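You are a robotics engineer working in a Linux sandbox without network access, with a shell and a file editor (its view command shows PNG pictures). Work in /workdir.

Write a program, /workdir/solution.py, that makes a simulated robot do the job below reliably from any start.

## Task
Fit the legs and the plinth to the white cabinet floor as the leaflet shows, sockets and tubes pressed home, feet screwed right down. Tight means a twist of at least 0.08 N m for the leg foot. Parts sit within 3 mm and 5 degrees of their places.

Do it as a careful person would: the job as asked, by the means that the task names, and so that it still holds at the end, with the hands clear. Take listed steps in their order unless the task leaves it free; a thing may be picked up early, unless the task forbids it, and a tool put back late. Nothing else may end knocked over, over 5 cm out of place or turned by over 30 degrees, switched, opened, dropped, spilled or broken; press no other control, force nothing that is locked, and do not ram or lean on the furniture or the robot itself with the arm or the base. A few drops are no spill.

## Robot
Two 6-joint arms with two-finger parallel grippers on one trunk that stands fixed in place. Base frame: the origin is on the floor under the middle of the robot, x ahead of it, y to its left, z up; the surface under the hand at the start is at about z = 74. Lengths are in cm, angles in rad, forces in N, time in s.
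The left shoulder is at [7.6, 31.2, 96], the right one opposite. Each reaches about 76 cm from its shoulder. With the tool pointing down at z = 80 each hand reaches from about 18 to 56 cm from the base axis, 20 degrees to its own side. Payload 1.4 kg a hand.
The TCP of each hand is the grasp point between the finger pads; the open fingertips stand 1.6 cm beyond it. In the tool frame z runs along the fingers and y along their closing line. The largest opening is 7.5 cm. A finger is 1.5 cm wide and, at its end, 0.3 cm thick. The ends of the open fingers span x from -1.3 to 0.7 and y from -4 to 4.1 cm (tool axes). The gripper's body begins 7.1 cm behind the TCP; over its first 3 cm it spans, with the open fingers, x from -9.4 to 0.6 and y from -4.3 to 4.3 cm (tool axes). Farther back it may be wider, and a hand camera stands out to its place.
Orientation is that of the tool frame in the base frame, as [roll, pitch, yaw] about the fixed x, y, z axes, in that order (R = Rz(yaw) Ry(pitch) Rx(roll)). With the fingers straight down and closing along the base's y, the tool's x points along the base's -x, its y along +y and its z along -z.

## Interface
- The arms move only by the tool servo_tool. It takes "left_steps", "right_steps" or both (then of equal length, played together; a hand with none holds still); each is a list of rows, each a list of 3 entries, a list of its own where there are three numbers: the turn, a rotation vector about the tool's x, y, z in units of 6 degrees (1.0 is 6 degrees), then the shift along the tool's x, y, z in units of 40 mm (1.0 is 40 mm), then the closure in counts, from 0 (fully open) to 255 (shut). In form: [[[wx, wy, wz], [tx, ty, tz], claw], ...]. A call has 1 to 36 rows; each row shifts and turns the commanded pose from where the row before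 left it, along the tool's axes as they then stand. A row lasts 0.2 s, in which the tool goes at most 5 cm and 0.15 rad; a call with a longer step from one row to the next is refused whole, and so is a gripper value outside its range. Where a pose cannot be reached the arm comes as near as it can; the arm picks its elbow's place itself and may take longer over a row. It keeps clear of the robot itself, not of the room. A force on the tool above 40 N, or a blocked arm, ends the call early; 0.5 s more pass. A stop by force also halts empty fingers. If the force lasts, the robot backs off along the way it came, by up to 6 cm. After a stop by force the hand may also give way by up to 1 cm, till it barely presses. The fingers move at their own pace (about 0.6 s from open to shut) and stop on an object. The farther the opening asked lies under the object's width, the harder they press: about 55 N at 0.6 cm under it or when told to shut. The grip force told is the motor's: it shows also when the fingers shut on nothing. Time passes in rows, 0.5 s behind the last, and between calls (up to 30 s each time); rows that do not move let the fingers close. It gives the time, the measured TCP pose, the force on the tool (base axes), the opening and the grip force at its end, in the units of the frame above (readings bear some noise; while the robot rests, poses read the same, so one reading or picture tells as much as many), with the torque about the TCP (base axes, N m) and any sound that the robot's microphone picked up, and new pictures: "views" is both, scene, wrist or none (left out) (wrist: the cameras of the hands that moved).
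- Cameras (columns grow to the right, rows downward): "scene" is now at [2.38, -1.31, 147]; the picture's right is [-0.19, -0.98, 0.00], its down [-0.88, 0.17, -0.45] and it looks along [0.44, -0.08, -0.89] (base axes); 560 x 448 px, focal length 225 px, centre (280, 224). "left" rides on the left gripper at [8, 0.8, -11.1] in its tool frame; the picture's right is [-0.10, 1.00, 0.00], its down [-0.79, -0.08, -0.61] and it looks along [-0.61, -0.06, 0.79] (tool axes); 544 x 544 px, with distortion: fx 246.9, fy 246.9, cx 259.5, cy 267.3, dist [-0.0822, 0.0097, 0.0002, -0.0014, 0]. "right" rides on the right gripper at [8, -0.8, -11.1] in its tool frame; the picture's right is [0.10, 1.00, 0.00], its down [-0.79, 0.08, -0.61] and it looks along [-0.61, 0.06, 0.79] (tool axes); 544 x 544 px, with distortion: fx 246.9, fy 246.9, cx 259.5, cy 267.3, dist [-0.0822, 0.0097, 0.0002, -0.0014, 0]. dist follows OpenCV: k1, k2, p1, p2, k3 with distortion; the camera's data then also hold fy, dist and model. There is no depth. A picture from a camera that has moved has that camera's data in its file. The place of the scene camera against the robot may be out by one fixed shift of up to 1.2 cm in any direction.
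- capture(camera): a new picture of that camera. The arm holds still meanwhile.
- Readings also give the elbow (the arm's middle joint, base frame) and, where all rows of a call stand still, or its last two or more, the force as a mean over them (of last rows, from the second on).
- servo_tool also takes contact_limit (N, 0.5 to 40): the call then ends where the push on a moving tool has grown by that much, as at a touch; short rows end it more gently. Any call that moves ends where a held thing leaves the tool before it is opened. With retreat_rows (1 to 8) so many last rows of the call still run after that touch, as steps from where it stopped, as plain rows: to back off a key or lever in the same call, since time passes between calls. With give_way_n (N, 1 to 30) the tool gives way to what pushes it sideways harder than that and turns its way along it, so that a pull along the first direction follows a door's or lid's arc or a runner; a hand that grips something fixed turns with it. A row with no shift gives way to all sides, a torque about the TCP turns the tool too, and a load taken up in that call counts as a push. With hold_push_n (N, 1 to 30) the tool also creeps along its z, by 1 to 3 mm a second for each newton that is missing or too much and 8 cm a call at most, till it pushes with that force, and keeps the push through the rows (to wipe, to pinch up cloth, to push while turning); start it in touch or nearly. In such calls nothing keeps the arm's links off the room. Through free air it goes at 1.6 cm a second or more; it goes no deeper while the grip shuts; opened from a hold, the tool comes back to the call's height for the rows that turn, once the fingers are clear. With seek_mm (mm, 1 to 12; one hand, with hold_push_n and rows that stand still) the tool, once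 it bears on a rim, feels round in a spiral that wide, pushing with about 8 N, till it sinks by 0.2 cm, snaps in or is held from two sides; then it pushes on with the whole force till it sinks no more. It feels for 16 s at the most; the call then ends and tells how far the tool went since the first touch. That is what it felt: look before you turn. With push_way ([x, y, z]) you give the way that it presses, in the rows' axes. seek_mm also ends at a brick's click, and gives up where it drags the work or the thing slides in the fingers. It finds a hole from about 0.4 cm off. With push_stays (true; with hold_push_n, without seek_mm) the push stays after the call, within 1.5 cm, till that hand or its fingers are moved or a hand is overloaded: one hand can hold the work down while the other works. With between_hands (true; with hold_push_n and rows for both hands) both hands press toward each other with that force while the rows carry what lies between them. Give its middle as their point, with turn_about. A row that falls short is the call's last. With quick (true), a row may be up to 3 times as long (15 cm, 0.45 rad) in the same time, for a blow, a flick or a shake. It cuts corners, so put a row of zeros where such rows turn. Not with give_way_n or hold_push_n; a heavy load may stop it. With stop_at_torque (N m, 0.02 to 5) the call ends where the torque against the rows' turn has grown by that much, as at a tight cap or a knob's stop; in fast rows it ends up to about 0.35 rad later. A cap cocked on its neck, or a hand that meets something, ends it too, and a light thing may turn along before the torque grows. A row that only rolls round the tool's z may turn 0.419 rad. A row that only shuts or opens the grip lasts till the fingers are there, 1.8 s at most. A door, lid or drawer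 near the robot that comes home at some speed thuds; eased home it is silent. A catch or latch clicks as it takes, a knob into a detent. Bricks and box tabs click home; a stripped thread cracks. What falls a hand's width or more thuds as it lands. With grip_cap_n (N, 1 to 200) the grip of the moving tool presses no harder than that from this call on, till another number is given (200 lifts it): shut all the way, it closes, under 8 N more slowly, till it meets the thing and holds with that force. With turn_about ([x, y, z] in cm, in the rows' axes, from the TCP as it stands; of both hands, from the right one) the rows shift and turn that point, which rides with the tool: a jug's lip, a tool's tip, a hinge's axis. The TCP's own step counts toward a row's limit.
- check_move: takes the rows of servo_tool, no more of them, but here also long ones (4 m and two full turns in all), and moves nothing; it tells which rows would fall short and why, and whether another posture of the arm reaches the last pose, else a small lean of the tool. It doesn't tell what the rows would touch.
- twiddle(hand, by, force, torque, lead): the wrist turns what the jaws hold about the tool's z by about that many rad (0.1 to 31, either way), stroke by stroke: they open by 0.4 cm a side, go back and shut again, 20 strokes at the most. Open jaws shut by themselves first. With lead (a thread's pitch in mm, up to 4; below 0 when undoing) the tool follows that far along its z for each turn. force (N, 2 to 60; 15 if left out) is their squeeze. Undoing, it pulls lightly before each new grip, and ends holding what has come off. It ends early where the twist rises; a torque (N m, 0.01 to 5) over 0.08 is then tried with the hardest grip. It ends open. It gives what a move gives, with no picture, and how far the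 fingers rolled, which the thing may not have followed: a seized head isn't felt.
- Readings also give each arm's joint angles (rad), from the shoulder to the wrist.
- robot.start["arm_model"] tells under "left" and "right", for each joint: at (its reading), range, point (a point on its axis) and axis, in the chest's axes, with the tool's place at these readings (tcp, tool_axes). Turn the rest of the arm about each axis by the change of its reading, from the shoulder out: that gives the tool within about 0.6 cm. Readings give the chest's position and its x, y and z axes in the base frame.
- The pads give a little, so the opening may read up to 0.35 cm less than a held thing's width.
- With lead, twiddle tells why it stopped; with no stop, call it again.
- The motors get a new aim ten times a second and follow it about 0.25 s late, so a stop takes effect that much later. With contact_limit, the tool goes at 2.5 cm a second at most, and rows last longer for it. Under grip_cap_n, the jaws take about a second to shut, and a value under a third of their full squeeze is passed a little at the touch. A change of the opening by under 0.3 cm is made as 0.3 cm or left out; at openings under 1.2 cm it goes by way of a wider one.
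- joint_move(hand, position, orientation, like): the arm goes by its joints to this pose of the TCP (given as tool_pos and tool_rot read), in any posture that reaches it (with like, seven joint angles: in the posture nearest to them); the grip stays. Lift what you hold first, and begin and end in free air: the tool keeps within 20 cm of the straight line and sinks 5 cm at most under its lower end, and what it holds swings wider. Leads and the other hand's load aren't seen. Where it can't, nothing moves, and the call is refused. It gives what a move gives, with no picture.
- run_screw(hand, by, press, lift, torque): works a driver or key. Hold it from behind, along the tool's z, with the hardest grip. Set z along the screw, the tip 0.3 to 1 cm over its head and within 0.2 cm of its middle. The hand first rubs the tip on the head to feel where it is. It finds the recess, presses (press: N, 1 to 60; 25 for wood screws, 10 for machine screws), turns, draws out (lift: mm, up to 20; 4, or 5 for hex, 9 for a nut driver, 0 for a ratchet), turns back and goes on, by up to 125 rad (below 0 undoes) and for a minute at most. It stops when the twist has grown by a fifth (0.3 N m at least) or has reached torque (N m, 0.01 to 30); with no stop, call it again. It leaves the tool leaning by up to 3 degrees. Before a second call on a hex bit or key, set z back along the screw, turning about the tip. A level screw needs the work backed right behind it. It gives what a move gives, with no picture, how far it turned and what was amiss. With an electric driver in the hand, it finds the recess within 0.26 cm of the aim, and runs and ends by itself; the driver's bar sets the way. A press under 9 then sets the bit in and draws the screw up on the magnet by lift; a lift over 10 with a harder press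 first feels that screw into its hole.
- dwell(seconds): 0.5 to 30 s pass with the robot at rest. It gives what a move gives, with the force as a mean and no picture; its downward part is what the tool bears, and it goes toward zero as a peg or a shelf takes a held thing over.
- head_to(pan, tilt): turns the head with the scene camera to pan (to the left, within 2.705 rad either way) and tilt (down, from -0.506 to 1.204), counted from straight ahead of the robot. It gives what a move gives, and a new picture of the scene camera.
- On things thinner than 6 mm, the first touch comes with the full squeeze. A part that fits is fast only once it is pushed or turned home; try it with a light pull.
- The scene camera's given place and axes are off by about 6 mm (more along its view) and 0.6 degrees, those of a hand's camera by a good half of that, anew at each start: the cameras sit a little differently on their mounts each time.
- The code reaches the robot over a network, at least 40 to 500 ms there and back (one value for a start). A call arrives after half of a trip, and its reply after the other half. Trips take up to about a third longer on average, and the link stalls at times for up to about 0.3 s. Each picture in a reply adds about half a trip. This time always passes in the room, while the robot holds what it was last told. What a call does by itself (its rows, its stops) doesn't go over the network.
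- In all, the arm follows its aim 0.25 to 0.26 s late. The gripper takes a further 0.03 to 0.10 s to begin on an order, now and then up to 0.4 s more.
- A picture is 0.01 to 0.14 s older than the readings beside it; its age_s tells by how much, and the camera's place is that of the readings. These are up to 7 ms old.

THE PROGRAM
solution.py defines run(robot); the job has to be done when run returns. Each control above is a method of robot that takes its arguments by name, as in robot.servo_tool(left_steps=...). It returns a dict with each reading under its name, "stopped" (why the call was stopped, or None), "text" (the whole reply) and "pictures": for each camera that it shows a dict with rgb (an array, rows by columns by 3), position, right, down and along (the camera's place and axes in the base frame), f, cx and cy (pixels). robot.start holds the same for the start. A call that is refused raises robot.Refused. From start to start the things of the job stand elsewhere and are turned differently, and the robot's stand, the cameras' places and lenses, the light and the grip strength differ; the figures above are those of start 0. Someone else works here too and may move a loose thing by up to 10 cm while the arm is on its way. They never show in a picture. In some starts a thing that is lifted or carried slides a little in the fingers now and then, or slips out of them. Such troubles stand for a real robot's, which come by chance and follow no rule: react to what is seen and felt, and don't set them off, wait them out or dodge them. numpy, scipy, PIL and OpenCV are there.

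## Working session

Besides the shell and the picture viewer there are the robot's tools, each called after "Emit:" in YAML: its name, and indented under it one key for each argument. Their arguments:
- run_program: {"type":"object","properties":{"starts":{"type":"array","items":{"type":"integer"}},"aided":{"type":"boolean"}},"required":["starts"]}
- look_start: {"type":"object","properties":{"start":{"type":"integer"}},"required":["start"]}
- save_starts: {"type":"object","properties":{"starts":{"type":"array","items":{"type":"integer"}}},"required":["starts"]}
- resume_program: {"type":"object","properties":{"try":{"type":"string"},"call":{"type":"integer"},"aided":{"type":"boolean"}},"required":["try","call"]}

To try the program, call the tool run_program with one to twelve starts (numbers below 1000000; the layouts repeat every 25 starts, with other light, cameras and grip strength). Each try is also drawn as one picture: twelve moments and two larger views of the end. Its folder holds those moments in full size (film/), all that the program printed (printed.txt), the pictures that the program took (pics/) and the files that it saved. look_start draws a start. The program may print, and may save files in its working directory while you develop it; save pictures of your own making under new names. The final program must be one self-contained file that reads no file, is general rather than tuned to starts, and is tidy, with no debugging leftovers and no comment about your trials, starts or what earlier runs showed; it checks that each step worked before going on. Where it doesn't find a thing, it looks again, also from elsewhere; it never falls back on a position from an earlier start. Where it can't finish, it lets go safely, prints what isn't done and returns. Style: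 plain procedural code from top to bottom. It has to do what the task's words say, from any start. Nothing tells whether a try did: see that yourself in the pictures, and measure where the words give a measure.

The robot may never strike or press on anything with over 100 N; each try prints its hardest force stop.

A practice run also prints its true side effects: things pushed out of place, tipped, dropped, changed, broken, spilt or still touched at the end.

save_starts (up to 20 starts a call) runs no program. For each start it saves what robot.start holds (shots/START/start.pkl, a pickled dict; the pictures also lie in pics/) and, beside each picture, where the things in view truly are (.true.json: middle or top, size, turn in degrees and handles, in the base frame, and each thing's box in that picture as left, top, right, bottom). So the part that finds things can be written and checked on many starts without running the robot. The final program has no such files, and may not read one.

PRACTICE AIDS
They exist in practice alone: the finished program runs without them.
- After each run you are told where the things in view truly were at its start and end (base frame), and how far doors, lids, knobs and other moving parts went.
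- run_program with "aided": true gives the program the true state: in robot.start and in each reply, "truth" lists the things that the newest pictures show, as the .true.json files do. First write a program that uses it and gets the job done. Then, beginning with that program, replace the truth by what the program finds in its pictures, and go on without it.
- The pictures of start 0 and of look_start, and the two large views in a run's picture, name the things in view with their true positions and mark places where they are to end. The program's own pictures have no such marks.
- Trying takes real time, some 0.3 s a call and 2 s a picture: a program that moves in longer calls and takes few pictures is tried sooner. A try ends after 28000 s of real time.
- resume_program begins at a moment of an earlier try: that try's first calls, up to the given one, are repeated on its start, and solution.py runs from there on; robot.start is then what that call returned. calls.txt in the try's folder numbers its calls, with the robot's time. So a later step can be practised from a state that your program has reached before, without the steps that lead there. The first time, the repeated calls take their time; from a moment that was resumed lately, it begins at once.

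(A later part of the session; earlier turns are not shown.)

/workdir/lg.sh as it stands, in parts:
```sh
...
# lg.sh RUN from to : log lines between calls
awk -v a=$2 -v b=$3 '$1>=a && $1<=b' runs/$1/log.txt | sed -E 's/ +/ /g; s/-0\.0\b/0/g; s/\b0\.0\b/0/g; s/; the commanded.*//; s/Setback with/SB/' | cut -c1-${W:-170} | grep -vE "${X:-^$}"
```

```bash
cd /workdir; for s in 7 16 19; do echo == $s; grep -v "in hand\|closer\|DETOUR" runs/027_start$s/log.txt | sed -E 's/ +/ /g; s/leg //; s/cal [0-9]+ [0-9.]+ [0-9]+//' | cut -c1-135 | head -60; done
```

```text
== 7
 42 160 guess BAD True [ 1. 44. 2.] tube 90 [-1.2 0.3 -0. ] pk0.84 tube90 46/47 e25 | foot58 2/23 e-12 | foot0 -11/31 e-29
 42 160 guess BAD False [-8. 35. 2.] socket 0 [-0.5 0.3 -0.1] pk0.40 socket0 12/47 e-2 | foot0 7/24 e-11 | foot58 0/19 e-14
 42 160 guess BAD True [ 2. -41. 2.] plinth board 0 [ 2.1 0.6 -3. ] pk0.39 clip90 38/7 e52 | foot90 4/8 e11 | tube90 -2/18 e26
 42 160 guess BAD False [-8. 35. 2.] socket 0 [-0.5 0.3 -0.1] pk0.22 socket0 13/47 e-2 | foot0 13/24 e-1 | clip0 9/21 e-4
 42 160 SURVEY v19 [2, 2, 3, 4, 1] mouth [0. 0.] [('blo', -8.0, -29.0), ('lea', 20.0, -10.0), ('rac', 1.0, -42.0)] [-21.64 -64.71]
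 42 160 far plinth clip [ 1. -55. 2.] r63.4 cost 23
 42 160 take plinth clip [ 1. -55. 2.] right slant 50 moves 2 cost 23
 45 185 close v20 0.58 cover 0.81  [0.6 -0.7 0.0 | 0.0 0.0 -6.0] <1.3 -0.7 0.0 y0 t0/0>
 48 191 shut 0.19 [-0.6 3.1 -0.3 | 0.2 0.1 0.5]
 56 211 far plinth clip [ 20. -35. 2.] r71.6 cost inf
 56 211 drag plinth clip [ 20. -35. 2.] by [-5. 5.] turn 0 slant 45 cost 98
 58 221 close v22 0.60 cover 0.80  [-1.6 0.3 -0.0 | 0.0 0.0 -1.3] <-0.8 1.2 -0.0 y-155 t0/0>
 61 229 landed [0.4 1.0 2.0 | -0.3 0.0 0.1] [-0.19 1.48 -1.08 0.42 -0.05 -1.28]
 63 236 dragged <-10.9 18.3 -0.0 y-150 t0/0>
 73 257 SURVEY v27 [2, 2, 3, 4, 1] mouth [0. 0.] [('blo', -8.0, -29.0), ('lea', 20.0, -10.0), ('rac', 1.0, -42.0)] [-21.64 -64.71]
 73 257 far plinth clip [ 16. -33. 2.] r67.6 cost 22
 73 257 take plinth clip [ 16. -33. 2.] right slant 50 moves 1 cost 22
 75 270 close v28 0.56 cover 0.65  [4.0 0.2 -0.1 | 0.0 0.0 0.1] <3.0 0.2 -0.1 y-150 t0/0>
 75 270 Setback a pose is out of reach
 89 311 SURVEY v34 [2, 2, 3, 4, 1] mouth [0. 0.] [('blo', -8.0, -29.0), ('lea', 20.0, -10.0), ('rac', 1.0, -42.0)] [-21.64 -64.71]
 89 311 far plinth clip [ 16. -33. 2.] r67.8 cost 105
 89 311 drag plinth clip [ 16. -33. 2.] by [-10. -2.] turn 0 slant 45 cost 15
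 91 323 close v35 0.57 cover 0.82  [-0.5 1.4 -0.1 | 0.0 0.0 -1.0] <0.4 1.4 -0.1 y-150 t0/0>
 93 328 landed [-1.4 1.6 0.4 | 0.3 0.6 0.0] [-0.21 1.34 -0.85 0.34 -0.04 -0.76]
 95 334 dragged <0.3 0.8 -0.1 y-127 t0/0>
 105 370 SURVEY v40 [2, 2, 3, 4, 1] mouth [0. 0.] [('blo', -8.0, -29.0), ('lea', 20.0, -10.0), ('rac', 1.0, -42.0)] [-21.64 -64.71]
== 16
 39 144 SURVEY v18 [4, 4, 2, 4, 1] mouth [ 0.46 2.57 -0. 4.38] [('blo', -8.0, -28.0), ('lea', 25.0, 9.0), ('rac', 0.0, -42.0)] [-21.46 
 39 144 far tube [18. 35. 2.] r67.5 cost inf
 39 144 drag tube [18. 35. 2.] by [-8. 4.] turn -73 slant 40 cost 90
 41 152 close v19 0.87 cover 0.91  [1.0 1.8 -0.0 | -0.0 -0.0 -1.6] <1.8 0.0 -0.1 y78 t90/90>
 43 157 landed [0.5 -0.3 5.9 | -0.1 -0.4 0.2] [-0.26 1.38 -0.91 0.37 0.06 1.62]
 45 164 dragged <6.5 2.0 -0.1 y-100 t90/90>
 53 185 SURVEY v23 [4, 4, 2, 4, 1] mouth [ 2.57 -0. 4.38 1.88] [('blo', -8.0, -28.0), ('lea', 25.0, 9.0), ('rac', 0.0, -42.0)] [-21.46 
 53 185 far tube [16. 37. 2.] r65.3 cost 22
 53 185 take tube [16. 37. 2.] left slant 40 moves 2 cost 22
 55 191 close v24 0.81 cover 0.80  [0.9 2.1 0.0 | -0.0 -0.0 1.8] <1.7 0.8 -0.0 y-100 t90/90>
 58 197 shut 3.09 [0.7 0.4 2.7 | 0.1 -0.2 0.3]
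 66 214 far tube [15. 22. 2.] r67.8 cost 22
 66 214 take tube [15. 22. 2.] left slant 45 moves 2 cost 22
 68 221 close v26 0.76 cover 0.61  [-0.0 -2.4 -0.0 | -0.0 0.0 -2.3] <0.5 -0.8 -0.1 y-18 t90/90>
 71 227 shut 3.09 [1.5 0.6 3.1 | -0.2 -0.3 -0.0]
 79 246 far plinth clip [ 23. -25. 2.] r71.7 cost inf
 79 246 drag plinth clip [ 23. -25. 2.] by [-8. 5.] turn 0 slant 55 cost 10
 82 257 close v28 0.37 cover 0.47  [-2.4 -3.5 -0.0 | 0.0 0.0 1.0] <-1.4 -1.4 -0.0 y-82 t0/0>
 84 262 landed [-0.6 -0.2 2.5 | -0.2 -0.1 -0.2] [-0.23 1.51 -1. 0.16 0.11 1.24]
 86 269 dragged <-17.9 0.1 -2.0 y92 t90/0>
 96 298 SURVEY v33 [4, 4, 2, 4, 1] mouth [ 2.57 -0. 4.76 -7.02] [('blo', -8.0, -28.0), ('lea', 25.0, 9.0), ('rac', 0.0, -42.0)] [-21.46
 96 298 far plinth clip [ 17. -21. 2.] r65.7 cost 55
 96 298 take plinth clip [ 17. -21. 2.] right slant 47 moves 3 cost 55
 98 304 close v34 0.48 cover 0.38  [-0.3 0.4 -0.2 | -0.0 0.0 1.8] <-1.4 0.9 -0.1 y92 t90/90>
 101 311 shut 0.2 [-0.3 -0.5 0.7 | 0.0 0.1 -0.1]
== 19
 33 106 guess BAD True [-13. -35. 2.] foot 0 [ 6.5 -4.6 0.2] pk0.24 clip90 44/18 e56 | clip90 25/19 e37 | clip90 11/18 e23
 39 140 SURVEY v18 [4, 4, 2, 4, 1] mouth [2.69 1.81 1.41 6.16] [('blo', -8.0, -29.0), ('lea', 27.0, 5.0), ('rac', 0.0, -42.0)] [-21.46 
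 39 140 far tube [16. 20. 2.] r68.1 cost 101
 39 140 drag tube [16. 20. 2.] by [-3. 3.] turn 0 slant 35 cost 20
 41 147 close v19 0.10 cover -0.98  [-3.0 -1.6 -0.0 | -0.0 -0.0 -6.1] <-13.1 -106.8 -0.1 y37 t90/90>
 41 147 Setback the tube is not where it was
 57 200 SURVEY v25 [4, 4, 2, 4, 1] mouth [ 2.69 2.37 -2.53 6.52] [('blo', -8.0, -29.0), ('lea', 27.0, 5.0), ('rac', 0.0, -42.0)] [-21.4
 57 200 far tube [16. 31. 2.] r66.0 cost 41
 57 200 take tube [16. 31. 2.] left slant 40 moves 2 cost 41
 59 205 close v26 0.74 cover 0.86  [1.0 -0.9 -0.1 | 0.0 0.0 -1.6] <1.1 -1.6 -0.1 y37 t90/90>
 62 212 shut 3.01 [3.4 -1.8 12.5 | -0.5 -0.8 -0.3]
 70 229 far tube [26. 42. 2.] r74.4 cost inf
 70 229 drag tube [26. 42. 2.] by [-5. -5.] turn 0 slant 50 cost 26
 72 238 close v28 0.79 cover 0.82  [-1.6 -1.1 -0.1 | -0.0 0.0 -0.0] <0.4 -2.1 -0.1 y48 t90/90>
 74 242 landed [0.8 -1.7 6.5 | -0.1 -0.3 0.0] [ 0.03 1.42 -0.92 0.14 -0.06 -1.7 ]
 76 249 dragged <-24.6 -30.4 -0.1 y148 t90/90>
 89 292 SURVEY v34 [4, 4, 2, 4, 1] mouth [ 3.33 6.52 -4.28 -1.92] [('blo', -8.0, -29.0), ('lea', 27.0, 5.0), ('rac', 0.0, -42.0)] [-21.
 89 292 far tube [25. 41. 2.] r72.8 cost inf
 89 292 drag tube [25. 41. 2.] by [-4. -6.] turn 0 slant 50 cost 29
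 92 306 close v35 0.74 cover 0.80  [-1.7 0.2 -0.1 | 0.0 -0.0 2.0] <-0.5 -0.5 -0.1 y148 t90/90>
 94 311 landed [2.3 -2.2 6.3 | -0.1 -0.6 -0.1] [ 0.01 1.34 -0.75 0.04 -0.06 -1.69]
 96 317 dragged <-14.1 -32.9 -0.1 y176 t90/90>
 107 351 SURVEY v40 [4, 4, 2, 4, 1] mouth [ 3.96 7.05 -4.28 -0.64] [('blo', -8.0, -29.0), ('lea', 27.0, 5.0), ('rac', 0.0, -42.0)] [-21
 107 351 far tube [23. 39. 2.] r70.9 cost inf
 107 351 no drag
```

```bash
cd /workdir && ls && wc -l src/*.py && ls runs | tail -30
```

```text
build.py
cal.py
cal2.py
cal3.py
det.py
diag.py
ed.py
exp
landstat.py
lg.sh
mdata.py
mfeat.py
mk.sh
mock.py
mont.py
mouth.txt
off.py
pics
plot.py
poses.pkl
runs
s1.txt
s2.txt
sb.sh
sg.py
shapes.pkl
shots
show.py
shp.py
shp2.py
simplan.py
solution.py
src
src_bak4
src_bak5
src_bak6
src_bak7
start0
t.py
v
why.py
zv.py
    88 src/a_head.py
   139 src/b_arm.py
   176 src/c_motion.py
   192 src/d_parts.py
   191 src/e_camera.py
   104 src/f_fit.py
   295 src/g_find.py
   290 src/h_plan.py
   203 src/i_look.py
   131 src/j_hand.py
   218 src/k_job.py
   199 src/l_plinth.py
   113 src/z_run.py
  2339 total
019_start2
019_start3
020_start10
020_start19
020_start2
020_start3
021_start10
021_start2
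022_start10
022_start19
022_start2
022_start3
023_start3
024_start0
024_start1
024_start11
024_start13
024_start16
024_start19
024_start2
024_start3
024_start4
024_start5
024_start7
024_start9
025_start2
026_start2
027_start16
027_start19
027_start7
```

```bash
cd /workdir && cat src/a_head.py src/i_look.py src/z_run.py
```

```text
"""Fit four legs and the plinth to the cabinet floor, in the order of the leaflet.

Lengths are in cm, angles in rad, forces in N. Poses are 4 x 4 matrices in the work
frame: its origin is on the table under the middle of the cabinet floor, x points to
the plinth's side and z up.
"""
import re
from itertools import product
from types import SimpleNamespace

import cv2
import numpy as np
from numpy.lib.stride_tricks import sliding_window_view
from numpy.linalg import inv, norm
from scipy.spatial.transform import Rotation

DEG = np.pi / 180
X, Y, Z = np.eye(3)


class Record(SimpleNamespace):
    """Named values; a record equals only itself."""
    __eq__, __ne__, __hash__ = object.__eq__, object.__ne__, object.__hash__


job = Record()


class Setback(Exception):
    """A step did not work out; look again and start it anew."""


# ---------------------------------------------------------------- geometry

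def unit(v):
    return v / np.maximum(norm(v, axis=-1, keepdims=True), 1e-9)


def shift(v):
    v = np.asarray(v, float)
    T = np.zeros(v.shape[:-1] + (4, 4)) + np.eye(4)
    T[..., :3, 3] = v
    return T


def turn(axis, angle=1.0):
    w = np.asarray(axis, float) * np.asarray(angle, float)[..., None]
    T = shift(w * 0)
    T[..., :3, :3] = Rotation.from_rotvec(w.reshape(-1, 3)).as_matrix().reshape(w.shape + (3,))
    return T


def frame(x, y, z, origin):
    T = shift(origin)
    u, _, vt = np.linalg.svd(np.stack([x, y, z], -1))
    T[..., :3, :3] = u @ vt
    return T


def apply(T, points):
    return points @ np.swapaxes(T[..., :3, :3], -1, -2) + T[..., None, :3, 3]


def spot(T, point=(0, 0, 0)):
    return T[..., :3, :3] @ np.asarray(point, float) + T[..., :3, 3]


def nudged(T, step):
    """T shifted by step[:3] and turned about its own origin by step[3:], in outer axes."""
    moved = turn(step[..., 3:]) @ T
    moved[..., :3, 3] = T[..., :3, 3] + step[..., :3]
    return moved


def step_to(A, B):
    """The step that nudges A onto B."""
    return np.r_[spot(B) - spot(A), Rotation.from_matrix(B[:3, :3] @ A[:3, :3].T).as_rotvec()]


def lean(T):
    return np.arccos(np.clip(T[..., 2, 2], -1, 1))


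def jacobian(function, x, h=1e-4):
    y = function(x)
    return y, np.stack([(function(x + d) - y) / h for d in np.eye(len(x)) * h], -1)


# ---------------------------------------------------------------- looking round

def aimed(arm, place, slant=0, sideways=0, roll=0):
    """A tool pose at a place; the fingers slant away from the shoulder (degrees)."""
    out = np.asarray(place) - spot(arm.shoulder)
    return (shift(place) @ turn(Z, np.arctan2(out[..., 1], out[..., 0])) @ turn(Y, -slant * DEG)
            @ turn(X, sideways * DEG) @ turn(Z, roll * DEG) @ DOWN)


def mask_arms(view):
    """Mark the pixels that the arms cover, but for the one that bears the camera."""
    for arm in job.arms:
        if arm is not view.arm:
            points, radii = arm_balls(arm, arm.q[None], arm.opening, bool(arm.load))
            depths = apply(inv(view.pose), points[0])[:, 2]
            for pixel, radius, depth in zip(project(view, points[0]), radii, depths):
                if depth > 5:
                    cv2.circle(view.free, pixel.astype(int).tolist(), int((radius + 2) * view.lens[0, 0] / depth), 0, -1)
    return view


def scene_view():
    for arm in job.arms:
        park(arm)
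    picture = job.robot.capture(camera="scene")["pictures"]["scene"]
    return chart(mask_arms(make_view(picture, job.base @ given_camera(picture))))


def find_work_frame():
    for arm in job.arms:
        follow(arm, swing_path(arm.q, rest_posture(arm)), rest=0)
    for pan, tilt in [(-0.1, 1.05), (0.3, 0.9), (-0.5, 0.9), (0, 1.2)]:
        job.robot.head_to(pan=pan, tilt=tilt)
        job.robot.dwell(seconds=0.5)
        picture = job.robot.capture(camera="scene")["pictures"]["scene"]
        floor = find_floor(make_view(picture, given_camera(picture)))
        if floor is not None:
            job.base = inv(floor)
            for arm in job.arms:
                arm.shoulder = job.base @ arm.root
            return
    raise Setback("the cabinet floor is not in sight")


def calibrate_arm(arm):
    """Look at the floor's holes from several sides, to learn where the hand truly is."""
    side, views = arm.side, []
    for place, slant, sideways, roll in [
            ([-2, 4 * side, 22], 10, 0, 0), ([-4, 0, 16], 20, 15 * side, 60 * side),
            ([-4, 0, 16], 20, -15 * side, -60 * side), ([-4, 6 * side, 14], 40, 0, 0),
            ([0, 0, 26], 5, 0, 0), ([0, -4 * side, 20], 15, 0, 30), ([-2, 0, 18], 15, 0, -30)]:
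        postures = posture(arm, aimed(arm, place, slant + np.arange(0, 40, 3), sideways, roll))
        postures = postures[~np.isnan(postures[:, 0])]
        if len(postures) and len(views) < 4:
            follow(arm, swing_path(arm.q, postures[0]), picture=True)
            view = hand_view(arm)
            if view.holes:
                views.append(chart(mask_arms(view)))
    follow(arm, swing_path(arm.q, raised(arm, arm.q, 22, 4)), rest=0)
    follow(arm, swing_path(arm.q, rest_posture(arm)), rest=0)
    if len(views) < 2:
        raise Setback(f"the {arm.name} hand's camera does not find the floor's holes")
    return views


def outlooks(arm):
    """Postures, new ones each time and clear of all that is known, from which the hand's camera sees the table."""
    bearing, out, height, slant, roll = job.dice.uniform([-1.1, 24, 8, -20, -80], [1.1, 68, 25, 45, 80], (4000, 5)).T
    places = np.c_[spot(arm.shoulder)[:2] + np.c_[np.cos(bearing), np.sin(bearing)] * out[:, None], height]
    postures = posture(arm, aimed(arm, places, slant, 0, roll), 0.2)
    postures = postures[~np.isnan(postures[:, 0])]
    return postures[arm_gaps(arm, postures, 7.5, job.things + job.bench).min(0) > 3]


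def sight_worth(view, pose, points, normals, near):
    """How well a camera at a pose sees small faces that should be seen from this near."""
    way = spot(pose) - points
    facing = np.sum(unit(way) * normals, 1)
    worth = np.clip((1.4 * facing - 0.4) * (near / norm(way, axis=1)) ** 2, 0, 0.6)
    return worth * (sample(view.free, project(view, points + 2 * np.array([X, -X, Y, -Y])[:, None], pose)).min(0) > 0.99)


def look_at(points, normals, near, views, most):
    """Add views from the hands till the points are seen well, each from two sides."""
    def seen(view, pose):
        stand_in = Record(**{**vars(view), "pose": pose})
        return sight_worth(view, pose, points, normals, near) * in_sight(stand_in, points, small)

    small = [thing for thing in job.things if thing.kind is not PLINTH and thing.seat is None]
    need = np.maximum(1 - sum(seen(view, view.pose) for view in views), np.zeros(len(points)))
    options = [Record(arm=arm, q=q, pose=tool_pose(arm, q) @ arm.mount, checked=False)
               for arm in job.arms if not arm.load for q in outlooks(arm)]
    worth = np.array([sight_worth(option.arm.sample_view, option.pose, points, normals, near) for option in options])
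    eyes, chosen = np.array([spot(option.pose) for option in options]), []
    while len(chosen) < most:
        gains = np.minimum(worth, need) @ need
        best = options[gains.argmax()]
        if gains.max() < 0.1 + 0.008 * len(points):
            break
        if best.checked:
            chosen.append(best)
            need = np.maximum(need - worth[gains.argmax()], 0)
            worth[norm(eyes - spot(best.pose), axis=1) < 7] = 0
        else:
            best.checked = True
            worth[gains.argmax()] = seen(best.arm.sample_view, best.pose)
    for option in sorted(chosen, key=lambda option: (option.arm.side, -option.arm.side * option.q[0])):
        option.arm.claw = 0
        travel(option.arm, tool_pose(option.arm, option.q), picture=True)
        views.append(chart(mask_arms(hand_view(option.arm))))


def survey(views, centre=(0, 0, 0), radius=np.inf):
    """Find the loose parts round a place anew, with a closer look at what is in doubt."""
    def within(points):
        return norm((points - centre)[..., :2], axis=-1) < radius

    grid = MAP[::15, ::15][job.table_top[::15, ::15]] + 0.5 * Z
    in_reach = np.min([norm(grid - spot(arm.shoulder), axis=1) for arm in job.arms], 0) < 80
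    look_at(grid[in_reach & within(grid) & (grid[:, 0] < 32) & (abs(grid[:, 1]) < 58)], Z, min(2 * radius, 32), views, 9)
    stale = [thing for kind in SMALL_PARTS for thing in loose(kind) if within(middle(thing))]
    job.things = [thing for thing in job.things if thing not in stale]
    kept = loose(TUBE)
    faces = [(place, Z) for place in find_parts(views, job.table_top & widened(within(MAP), 2), strict=True)]
    region = np.any([norm(MAP - place, axis=2) < 5 for place, _ in faces], 0)
    for tube in (tube for tube in loose(TUBE) if tube not in kept):
        judge_mouth(tube, views)
        if tube.mouth < 1:
            ends = [(spot(tube.pose), -tube.pose[:3, 2]), (spot(tube.pose, TUBE.height * Z), tube.pose[:3, 2])]
            faces.append(max(ends, key=lambda end: end[1] @ (Z - X)))
    if faces:
        print('  closer', np.array(faces)[:, 0].round().astype(int).tolist())  #D
        known, count = loose(TUBE), len(views)
        look_at(*np.swapaxes(faces, 0, 1), 18, views, 7)
        find_parts(views, region)
        for tube in loose(TUBE):
            judge_mouth(tube, views[count:] if tube in known else views)
    survey_note()  #D


def missing(kind):
    return sum(thing.kind is kind for thing in job.things) < kind.count


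def loose(kind):
    return [thing for thing in job.things if thing.kind is kind and thing.seat is None]


def first_look():
    job.things, job.bench = [], []
    find_work_frame()
    views = [scene_view()]
    dump(views[0])  #D
    for arm in job.arms:
        views += calibrate_arm(arm)
        arm.sample_view = Record(**{key: vars(views[-1])[key] for key in ("free", "lens", "dist")})
    find_bench(views)
    pose = find_plinth(views)
    if pose is not None:
        job.things.append(make_thing(PLINTH, pose))
        job.bench.append(make_thing(RACK, pose))
    survey(views)


def cover(view, thing):
    """How well a thing's silhouette is filled with a part's colours, from -1 to 1."""
    signs = part_signs(view, [thing])[silhouette(view, thing.kind.shape, thing.pose) > 0]
    return signs.sum() / (abs(signs).sum() + 10)


def close_look(arm, thing):
    """Set a loose part's pose right from above it. Tells whether all is about as it was planned."""
    view = chart(hand_view(arm))
    tilts = 4 * (thing.kind is FOOT)
    pose, share = fit(view, thing.kind, thing.pose, spread([0.35, 0.35, 0.01], [tilts, tilts, 6]), [thing])
    change, thing.pose = step_to(thing.pose, pose), pose
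    print(f'  close v{DEV.n - 1} {share:.2f} cover {cover(view, thing):.2f} cal {view.holes} {view.share:.2f} {view.chi:.0f}', mmdeg(change), versus(thing.kind, pose))  #D
    if share < 0.35 or (thing.kind is not PLINTH and share + 0.3 * cover(view, thing) < 0.45):
        job.things.remove(thing)
        raise Setback(f"the {thing.kind.name} is not where it was")
    known = len(job.things)
    find_parts([view], norm(MAP - middle(thing), axis=2) < 9, strict=True)
    turned = thing.kind is TUBE and judge_mouth(thing, [view])
    return len(job.things) == known and not turned and norm(change[:3]) < 0.8 and norm(change[3:]) < 7 * DEG


def look_in_hand(arm):
    """See how the load sits in the fingers; it may have slid."""
    view, kind = hand_view(arm), arm.load.kind
    axes = np.kron(np.eye(2), view.tool[:3, :3].T)
    pose = view.tool @ arm.grip
    spin = spread([0, 0, 0], [0, 0, 3]) @ np.kron(np.eye(2), pose[:3, :3].T)
    still = fit(view, kind, pose, np.r_[spread([0.1, 0.1, 0.1], [0, 0, 0]), spin], [arm.load])
    slid = fit(view, kind, pose, np.r_[spread([0.35, 0.06, 0.35], [1, 6, 0]) @ axes, 2 * spin], [arm.load])
    print(f'  in hand v{DEV.n - 1} cal {view.holes} {view.share:.2f} {view.chi:.0f} still {still[1]:.2f}', mmdeg(step_to(pose, still[0])), versus(kind, still[0]), f'slid {slid[1]:.2f}', mmdeg(step_to(pose, slid[0])), versus(kind, slid[0]))  #D
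    pose, share = slid if slid[1] > still[1] + 0.07 else still
    if share > 0.3:
        arm.grip, arm.load.pose = inv(view.tool) @ pose, pose
        if pose[2, 2] > 0.9 and upside_down(arm.load, [view]):
            arm.grip = arm.grip @ END_FOR_END
            raise Setback("the leg tube is upside down")


# ---------------------------------------------------------------- the job

def seated(kind, leg):
    return next((thing for thing in job.things if thing.kind is kind and thing.seat == leg), None)


def fitted(kind, leg):
    return bool(seated(kind, leg)) and seated(kind, leg).fast


def fit_part(kind, leg):
    if kind is PLINTH:
        return fit_plinth()
    skill, finish = {SOCKET: (set_socket, press_home), TUBE: (set_tube, press_home),
                     CLIP: (set_clip, press_home), FOOT: (set_foot, screw_down)}[kind]
    thing = seated(kind, leg) or set_part(kind, leg, skill)
    if not thing.fast:
        finish(thing)


def sunk(arm):
    """Whether the load has already gone into a seat."""
    kind, place = arm.load.kind, spot(load_pose(arm))
    return norm((LEGS - place)[:, :2], axis=1).min() < 0.6 and place[2] < kind.home + kind.entry - 0.3


def free_hands():
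    """Let go safely of whatever the hands hold, and draw them up."""
    job.squeeze = 200
    for arm in job.arms:
        arm.thrust = 0
        if arm.opening < 0.12:
            arm.load = None
        if arm.load and sunk(arm):
            let_go(arm, HOVER + 4)
        elif arm.load:
            set_aside(arm)
        elif job.bench and not parked(arm):
            set_fingers(arm, arm.opening + 1.0, 3)
            follow(arm, upward_path(arm, max(14 - tool_pose(arm)[2, 3], 0)), rest=0)


def recover(kind, leg, thorough):
    """After a setback: free the hands and find out anew where things are."""
    busy = [arm for arm in job.arms if not parked(arm)]
    place = spot(tool_pose(busy[0])) if busy else LEGS[leg]
    for arm in busy:
        arm.shunned.append(arm.motor)
    free_hands()
    if kind is PLINTH:
        if missing(PLINTH) or thorough:
            job.things = [thing for thing in job.things if thing.kind is not PLINTH]
            views = [scene_view()]
            look_at(place * [1, 1, 0] + plane_grid(*[np.arange(-12, 13, 6)] * 2, 3).reshape(-1, 3), Z, 32, views, 3)
            pose = find_plinth(views)
            job.things += [] if pose is None else [make_thing(PLINTH, pose)]
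        return
    views = []
    if not seated(kind, leg) and norm((place - LEGS[leg])[:2]) < 6:
        job.things = [thing for thing in job.things if thing.seat is not None or norm((middle(thing) - LEGS[leg])[:2]) > 3]
        look_at(LEGS[[leg]] + (kind.home + kind.height) * Z, Z, 14, views, 2)
        job.things.append(make_thing(kind, seats(kind, leg)[0]))
        inspect(job.things[-1], leg, views)
    if not seated(kind, leg):
        if missing(kind):
            survey(views, place, 14)
        if missing(kind) or thorough:
            survey(views + [scene_view()])


def persist(kind, leg):
    """Fit one part, with a fresh look and a fresh plan after each setback."""
    for arm in job.arms:
        arm.shunned = []
    for attempt in range(10):
        try:
            if attempt:
                recover(kind, leg, thorough=attempt % 3 == 0)
            fit_part(kind, leg)
        except Setback as why:
            print(f"Setback with {kind.name} {leg + 1}: {why}")
        if fitted(kind, leg):
            return True
    return False


def work():
    steps = [(kind, leg) for kind in SMALL_PARTS + [PLINTH] for leg in range(kind.count)]
    while steps and (fitted(*steps[0]) or persist(*steps[0])):
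        steps.pop(0)
    for _ in range(3):
        try:
            if steps:
                free_hands()
            for arm in job.arms:
                park(arm)
        except Setback as why:
            print(f"Setback in clearing the hands: {why}")
    print("Not done: " + ", ".join(f"{kind.name} {leg + 1}" for kind, leg in steps) if steps else "All parts are fitted.")


def run(robot):
    robot = Spy(robot)  #D
    vars(job).update(robot=robot, things=[], bench=[], whites={}, heard="", squeeze=200, dice=np.random.default_rng(0))
    job.arms = [make_arm("left", 1), make_arm("right", -1)]
    for _ in range(3):
        try:
            first_look()
        except Setback as why:
            print(f"Setback in looking round: {why}")
        else:
            return work()
    print("Not done: no part is fitted.")
```

```bash
cd /workdir && cat runs/027_start7/log.txt | cut -c1-260 | head -90
```

```text
  34  106   closer [[-10, 44, 2], [0, 44, 2], [0, 44, 2], [1, -41, 2], [-10, 44, 2], [0, 44, 2], [-10, 45, 2], [-9, 33, 2], [5, 27, 2]]
  42  160    guess BAD True [ 1. 44.  2.] leg tube 90 [-1.2  0.3 -0. ] pk0.84 tube90 46/47 e25 | foot58 2/23 e-12 | foot0 -11/31 e-29
  42  160    guess BAD False [-8. 35.  2.] leg socket 0 [-0.5  0.3 -0.1] pk0.40 socket0 12/47 e-2 | foot0 7/24 e-11 | foot58 0/19 e-14
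  42  160    guess BAD True [  2. -41.   2.] plinth board 0 [ 2.1  0.6 -3. ] pk0.39 clip90 38/7 e52 | foot90 4/8 e11 | tube90 -2/18 e26
  42  160    guess BAD False [-8. 35.  2.] leg socket 0 [-0.5  0.3 -0.1] pk0.22 socket0 13/47 e-2 | foot0 13/24 e-1 | clip0 9/21 e-4
  42  160 SURVEY v19 [2, 2, 3, 4, 1] mouth [0. 0.] [('blo', -8.0, -29.0), ('lea', 20.0, -10.0), ('rac', 1.0, -42.0)] [-21.64 -64.71]
  42  160 far plinth clip [  1. -55.   2.] r63.4 cost 23
  42  160 take plinth clip [  1. -55.   2.] right slant 50 moves 2 cost 23
  45  185   close v20 0.58 cover 0.81 cal 0 0.00 0 [0.6 -0.7 0.0 | 0.0 0.0 -6.0] <1.3 -0.7 0.0 y0 t0/0>
  48  191   shut 0.19 [-0.6 3.1 -0.3 | 0.2 0.1 0.5]
  52  203   in hand v21 cal 4 0.98 2 still 0.65 [-0.8 0.1 0.2 | -0.0 -0.0 -1.7] <0.1 -1.2 -0.0 y-60 t1/1> slid 0.74 [-0.4 -0.5 0.2 | -1.4 -0.9 -1.7] <0.2 -1.5 0.0 y-60 t1/2>
  56  211 far plinth clip [ 20. -35.   2.] r71.6 cost inf
  56  211 drag plinth clip [ 20. -35.   2.] by [-5.  5.] turn 0 slant 45 cost 98
  58  221   close v22 0.60 cover 0.80 cal 2 0.84 2 [-1.6 0.3 -0.0 | 0.0 0.0 -1.3] <-0.8 1.2 -0.0 y-155 t0/0>
  61  229     landed [0.4 1.0 2.0 | -0.3 0.0 0.1] [-0.19  1.48 -1.08  0.42 -0.05 -1.28]
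  63  236     dragged <-10.9 18.3 -0.0 y-150 t0/0>
  73  257   closer [[10, -40, 2]]
  73  257 SURVEY v27 [2, 2, 3, 4, 1] mouth [0. 0.] [('blo', -8.0, -29.0), ('lea', 20.0, -10.0), ('rac', 1.0, -42.0)] [-21.64 -64.71]
  73  257 far plinth clip [ 16. -33.   2.] r67.6 cost 22
  73  257 take plinth clip [ 16. -33.   2.] right slant 50 moves 1 cost 22
  75  270   close v28 0.56 cover 0.65 cal 0 0.00 0 [4.0 0.2 -0.1 | 0.0 0.0 0.1] <3.0 0.2 -0.1 y-150 t0/0>
  75  270 Setback a pose is out of reach
  87  300   closer [[10, -41, 2], [9, -41, 2]]
  89  311 SURVEY v34 [2, 2, 3, 4, 1] mouth [0. 0.] [('blo', -8.0, -29.0), ('lea', 20.0, -10.0), ('rac', 1.0, -42.0)] [-21.64 -64.71]
  89  311 far plinth clip [ 16. -33.   2.] r67.8 cost 105
  89  311 drag plinth clip [ 16. -33.   2.] by [-10.  -2.] turn 0 slant 45 cost 15
  91  323   close v35 0.57 cover 0.82 cal 0 0.83 1 [-0.5 1.4 -0.1 | 0.0 0.0 -1.0] <0.4 1.4 -0.1 y-150 t0/0>
  93  328     landed [-1.4 1.6 0.4 | 0.3 0.6 0.0] [-0.21  1.34 -0.85  0.34 -0.04 -0.76]
  95  334     dragged <0.3 0.8 -0.1 y-127 t0/0>
 103  354   closer [[0, -40, 2], [-1, -40, 2]]
 105  370 SURVEY v40 [2, 2, 3, 4, 1] mouth [0. 0.] [('blo', -8.0, -29.0), ('lea', 20.0, -10.0), ('rac', 1.0, -42.0)] [-21.64 -64.71]
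```

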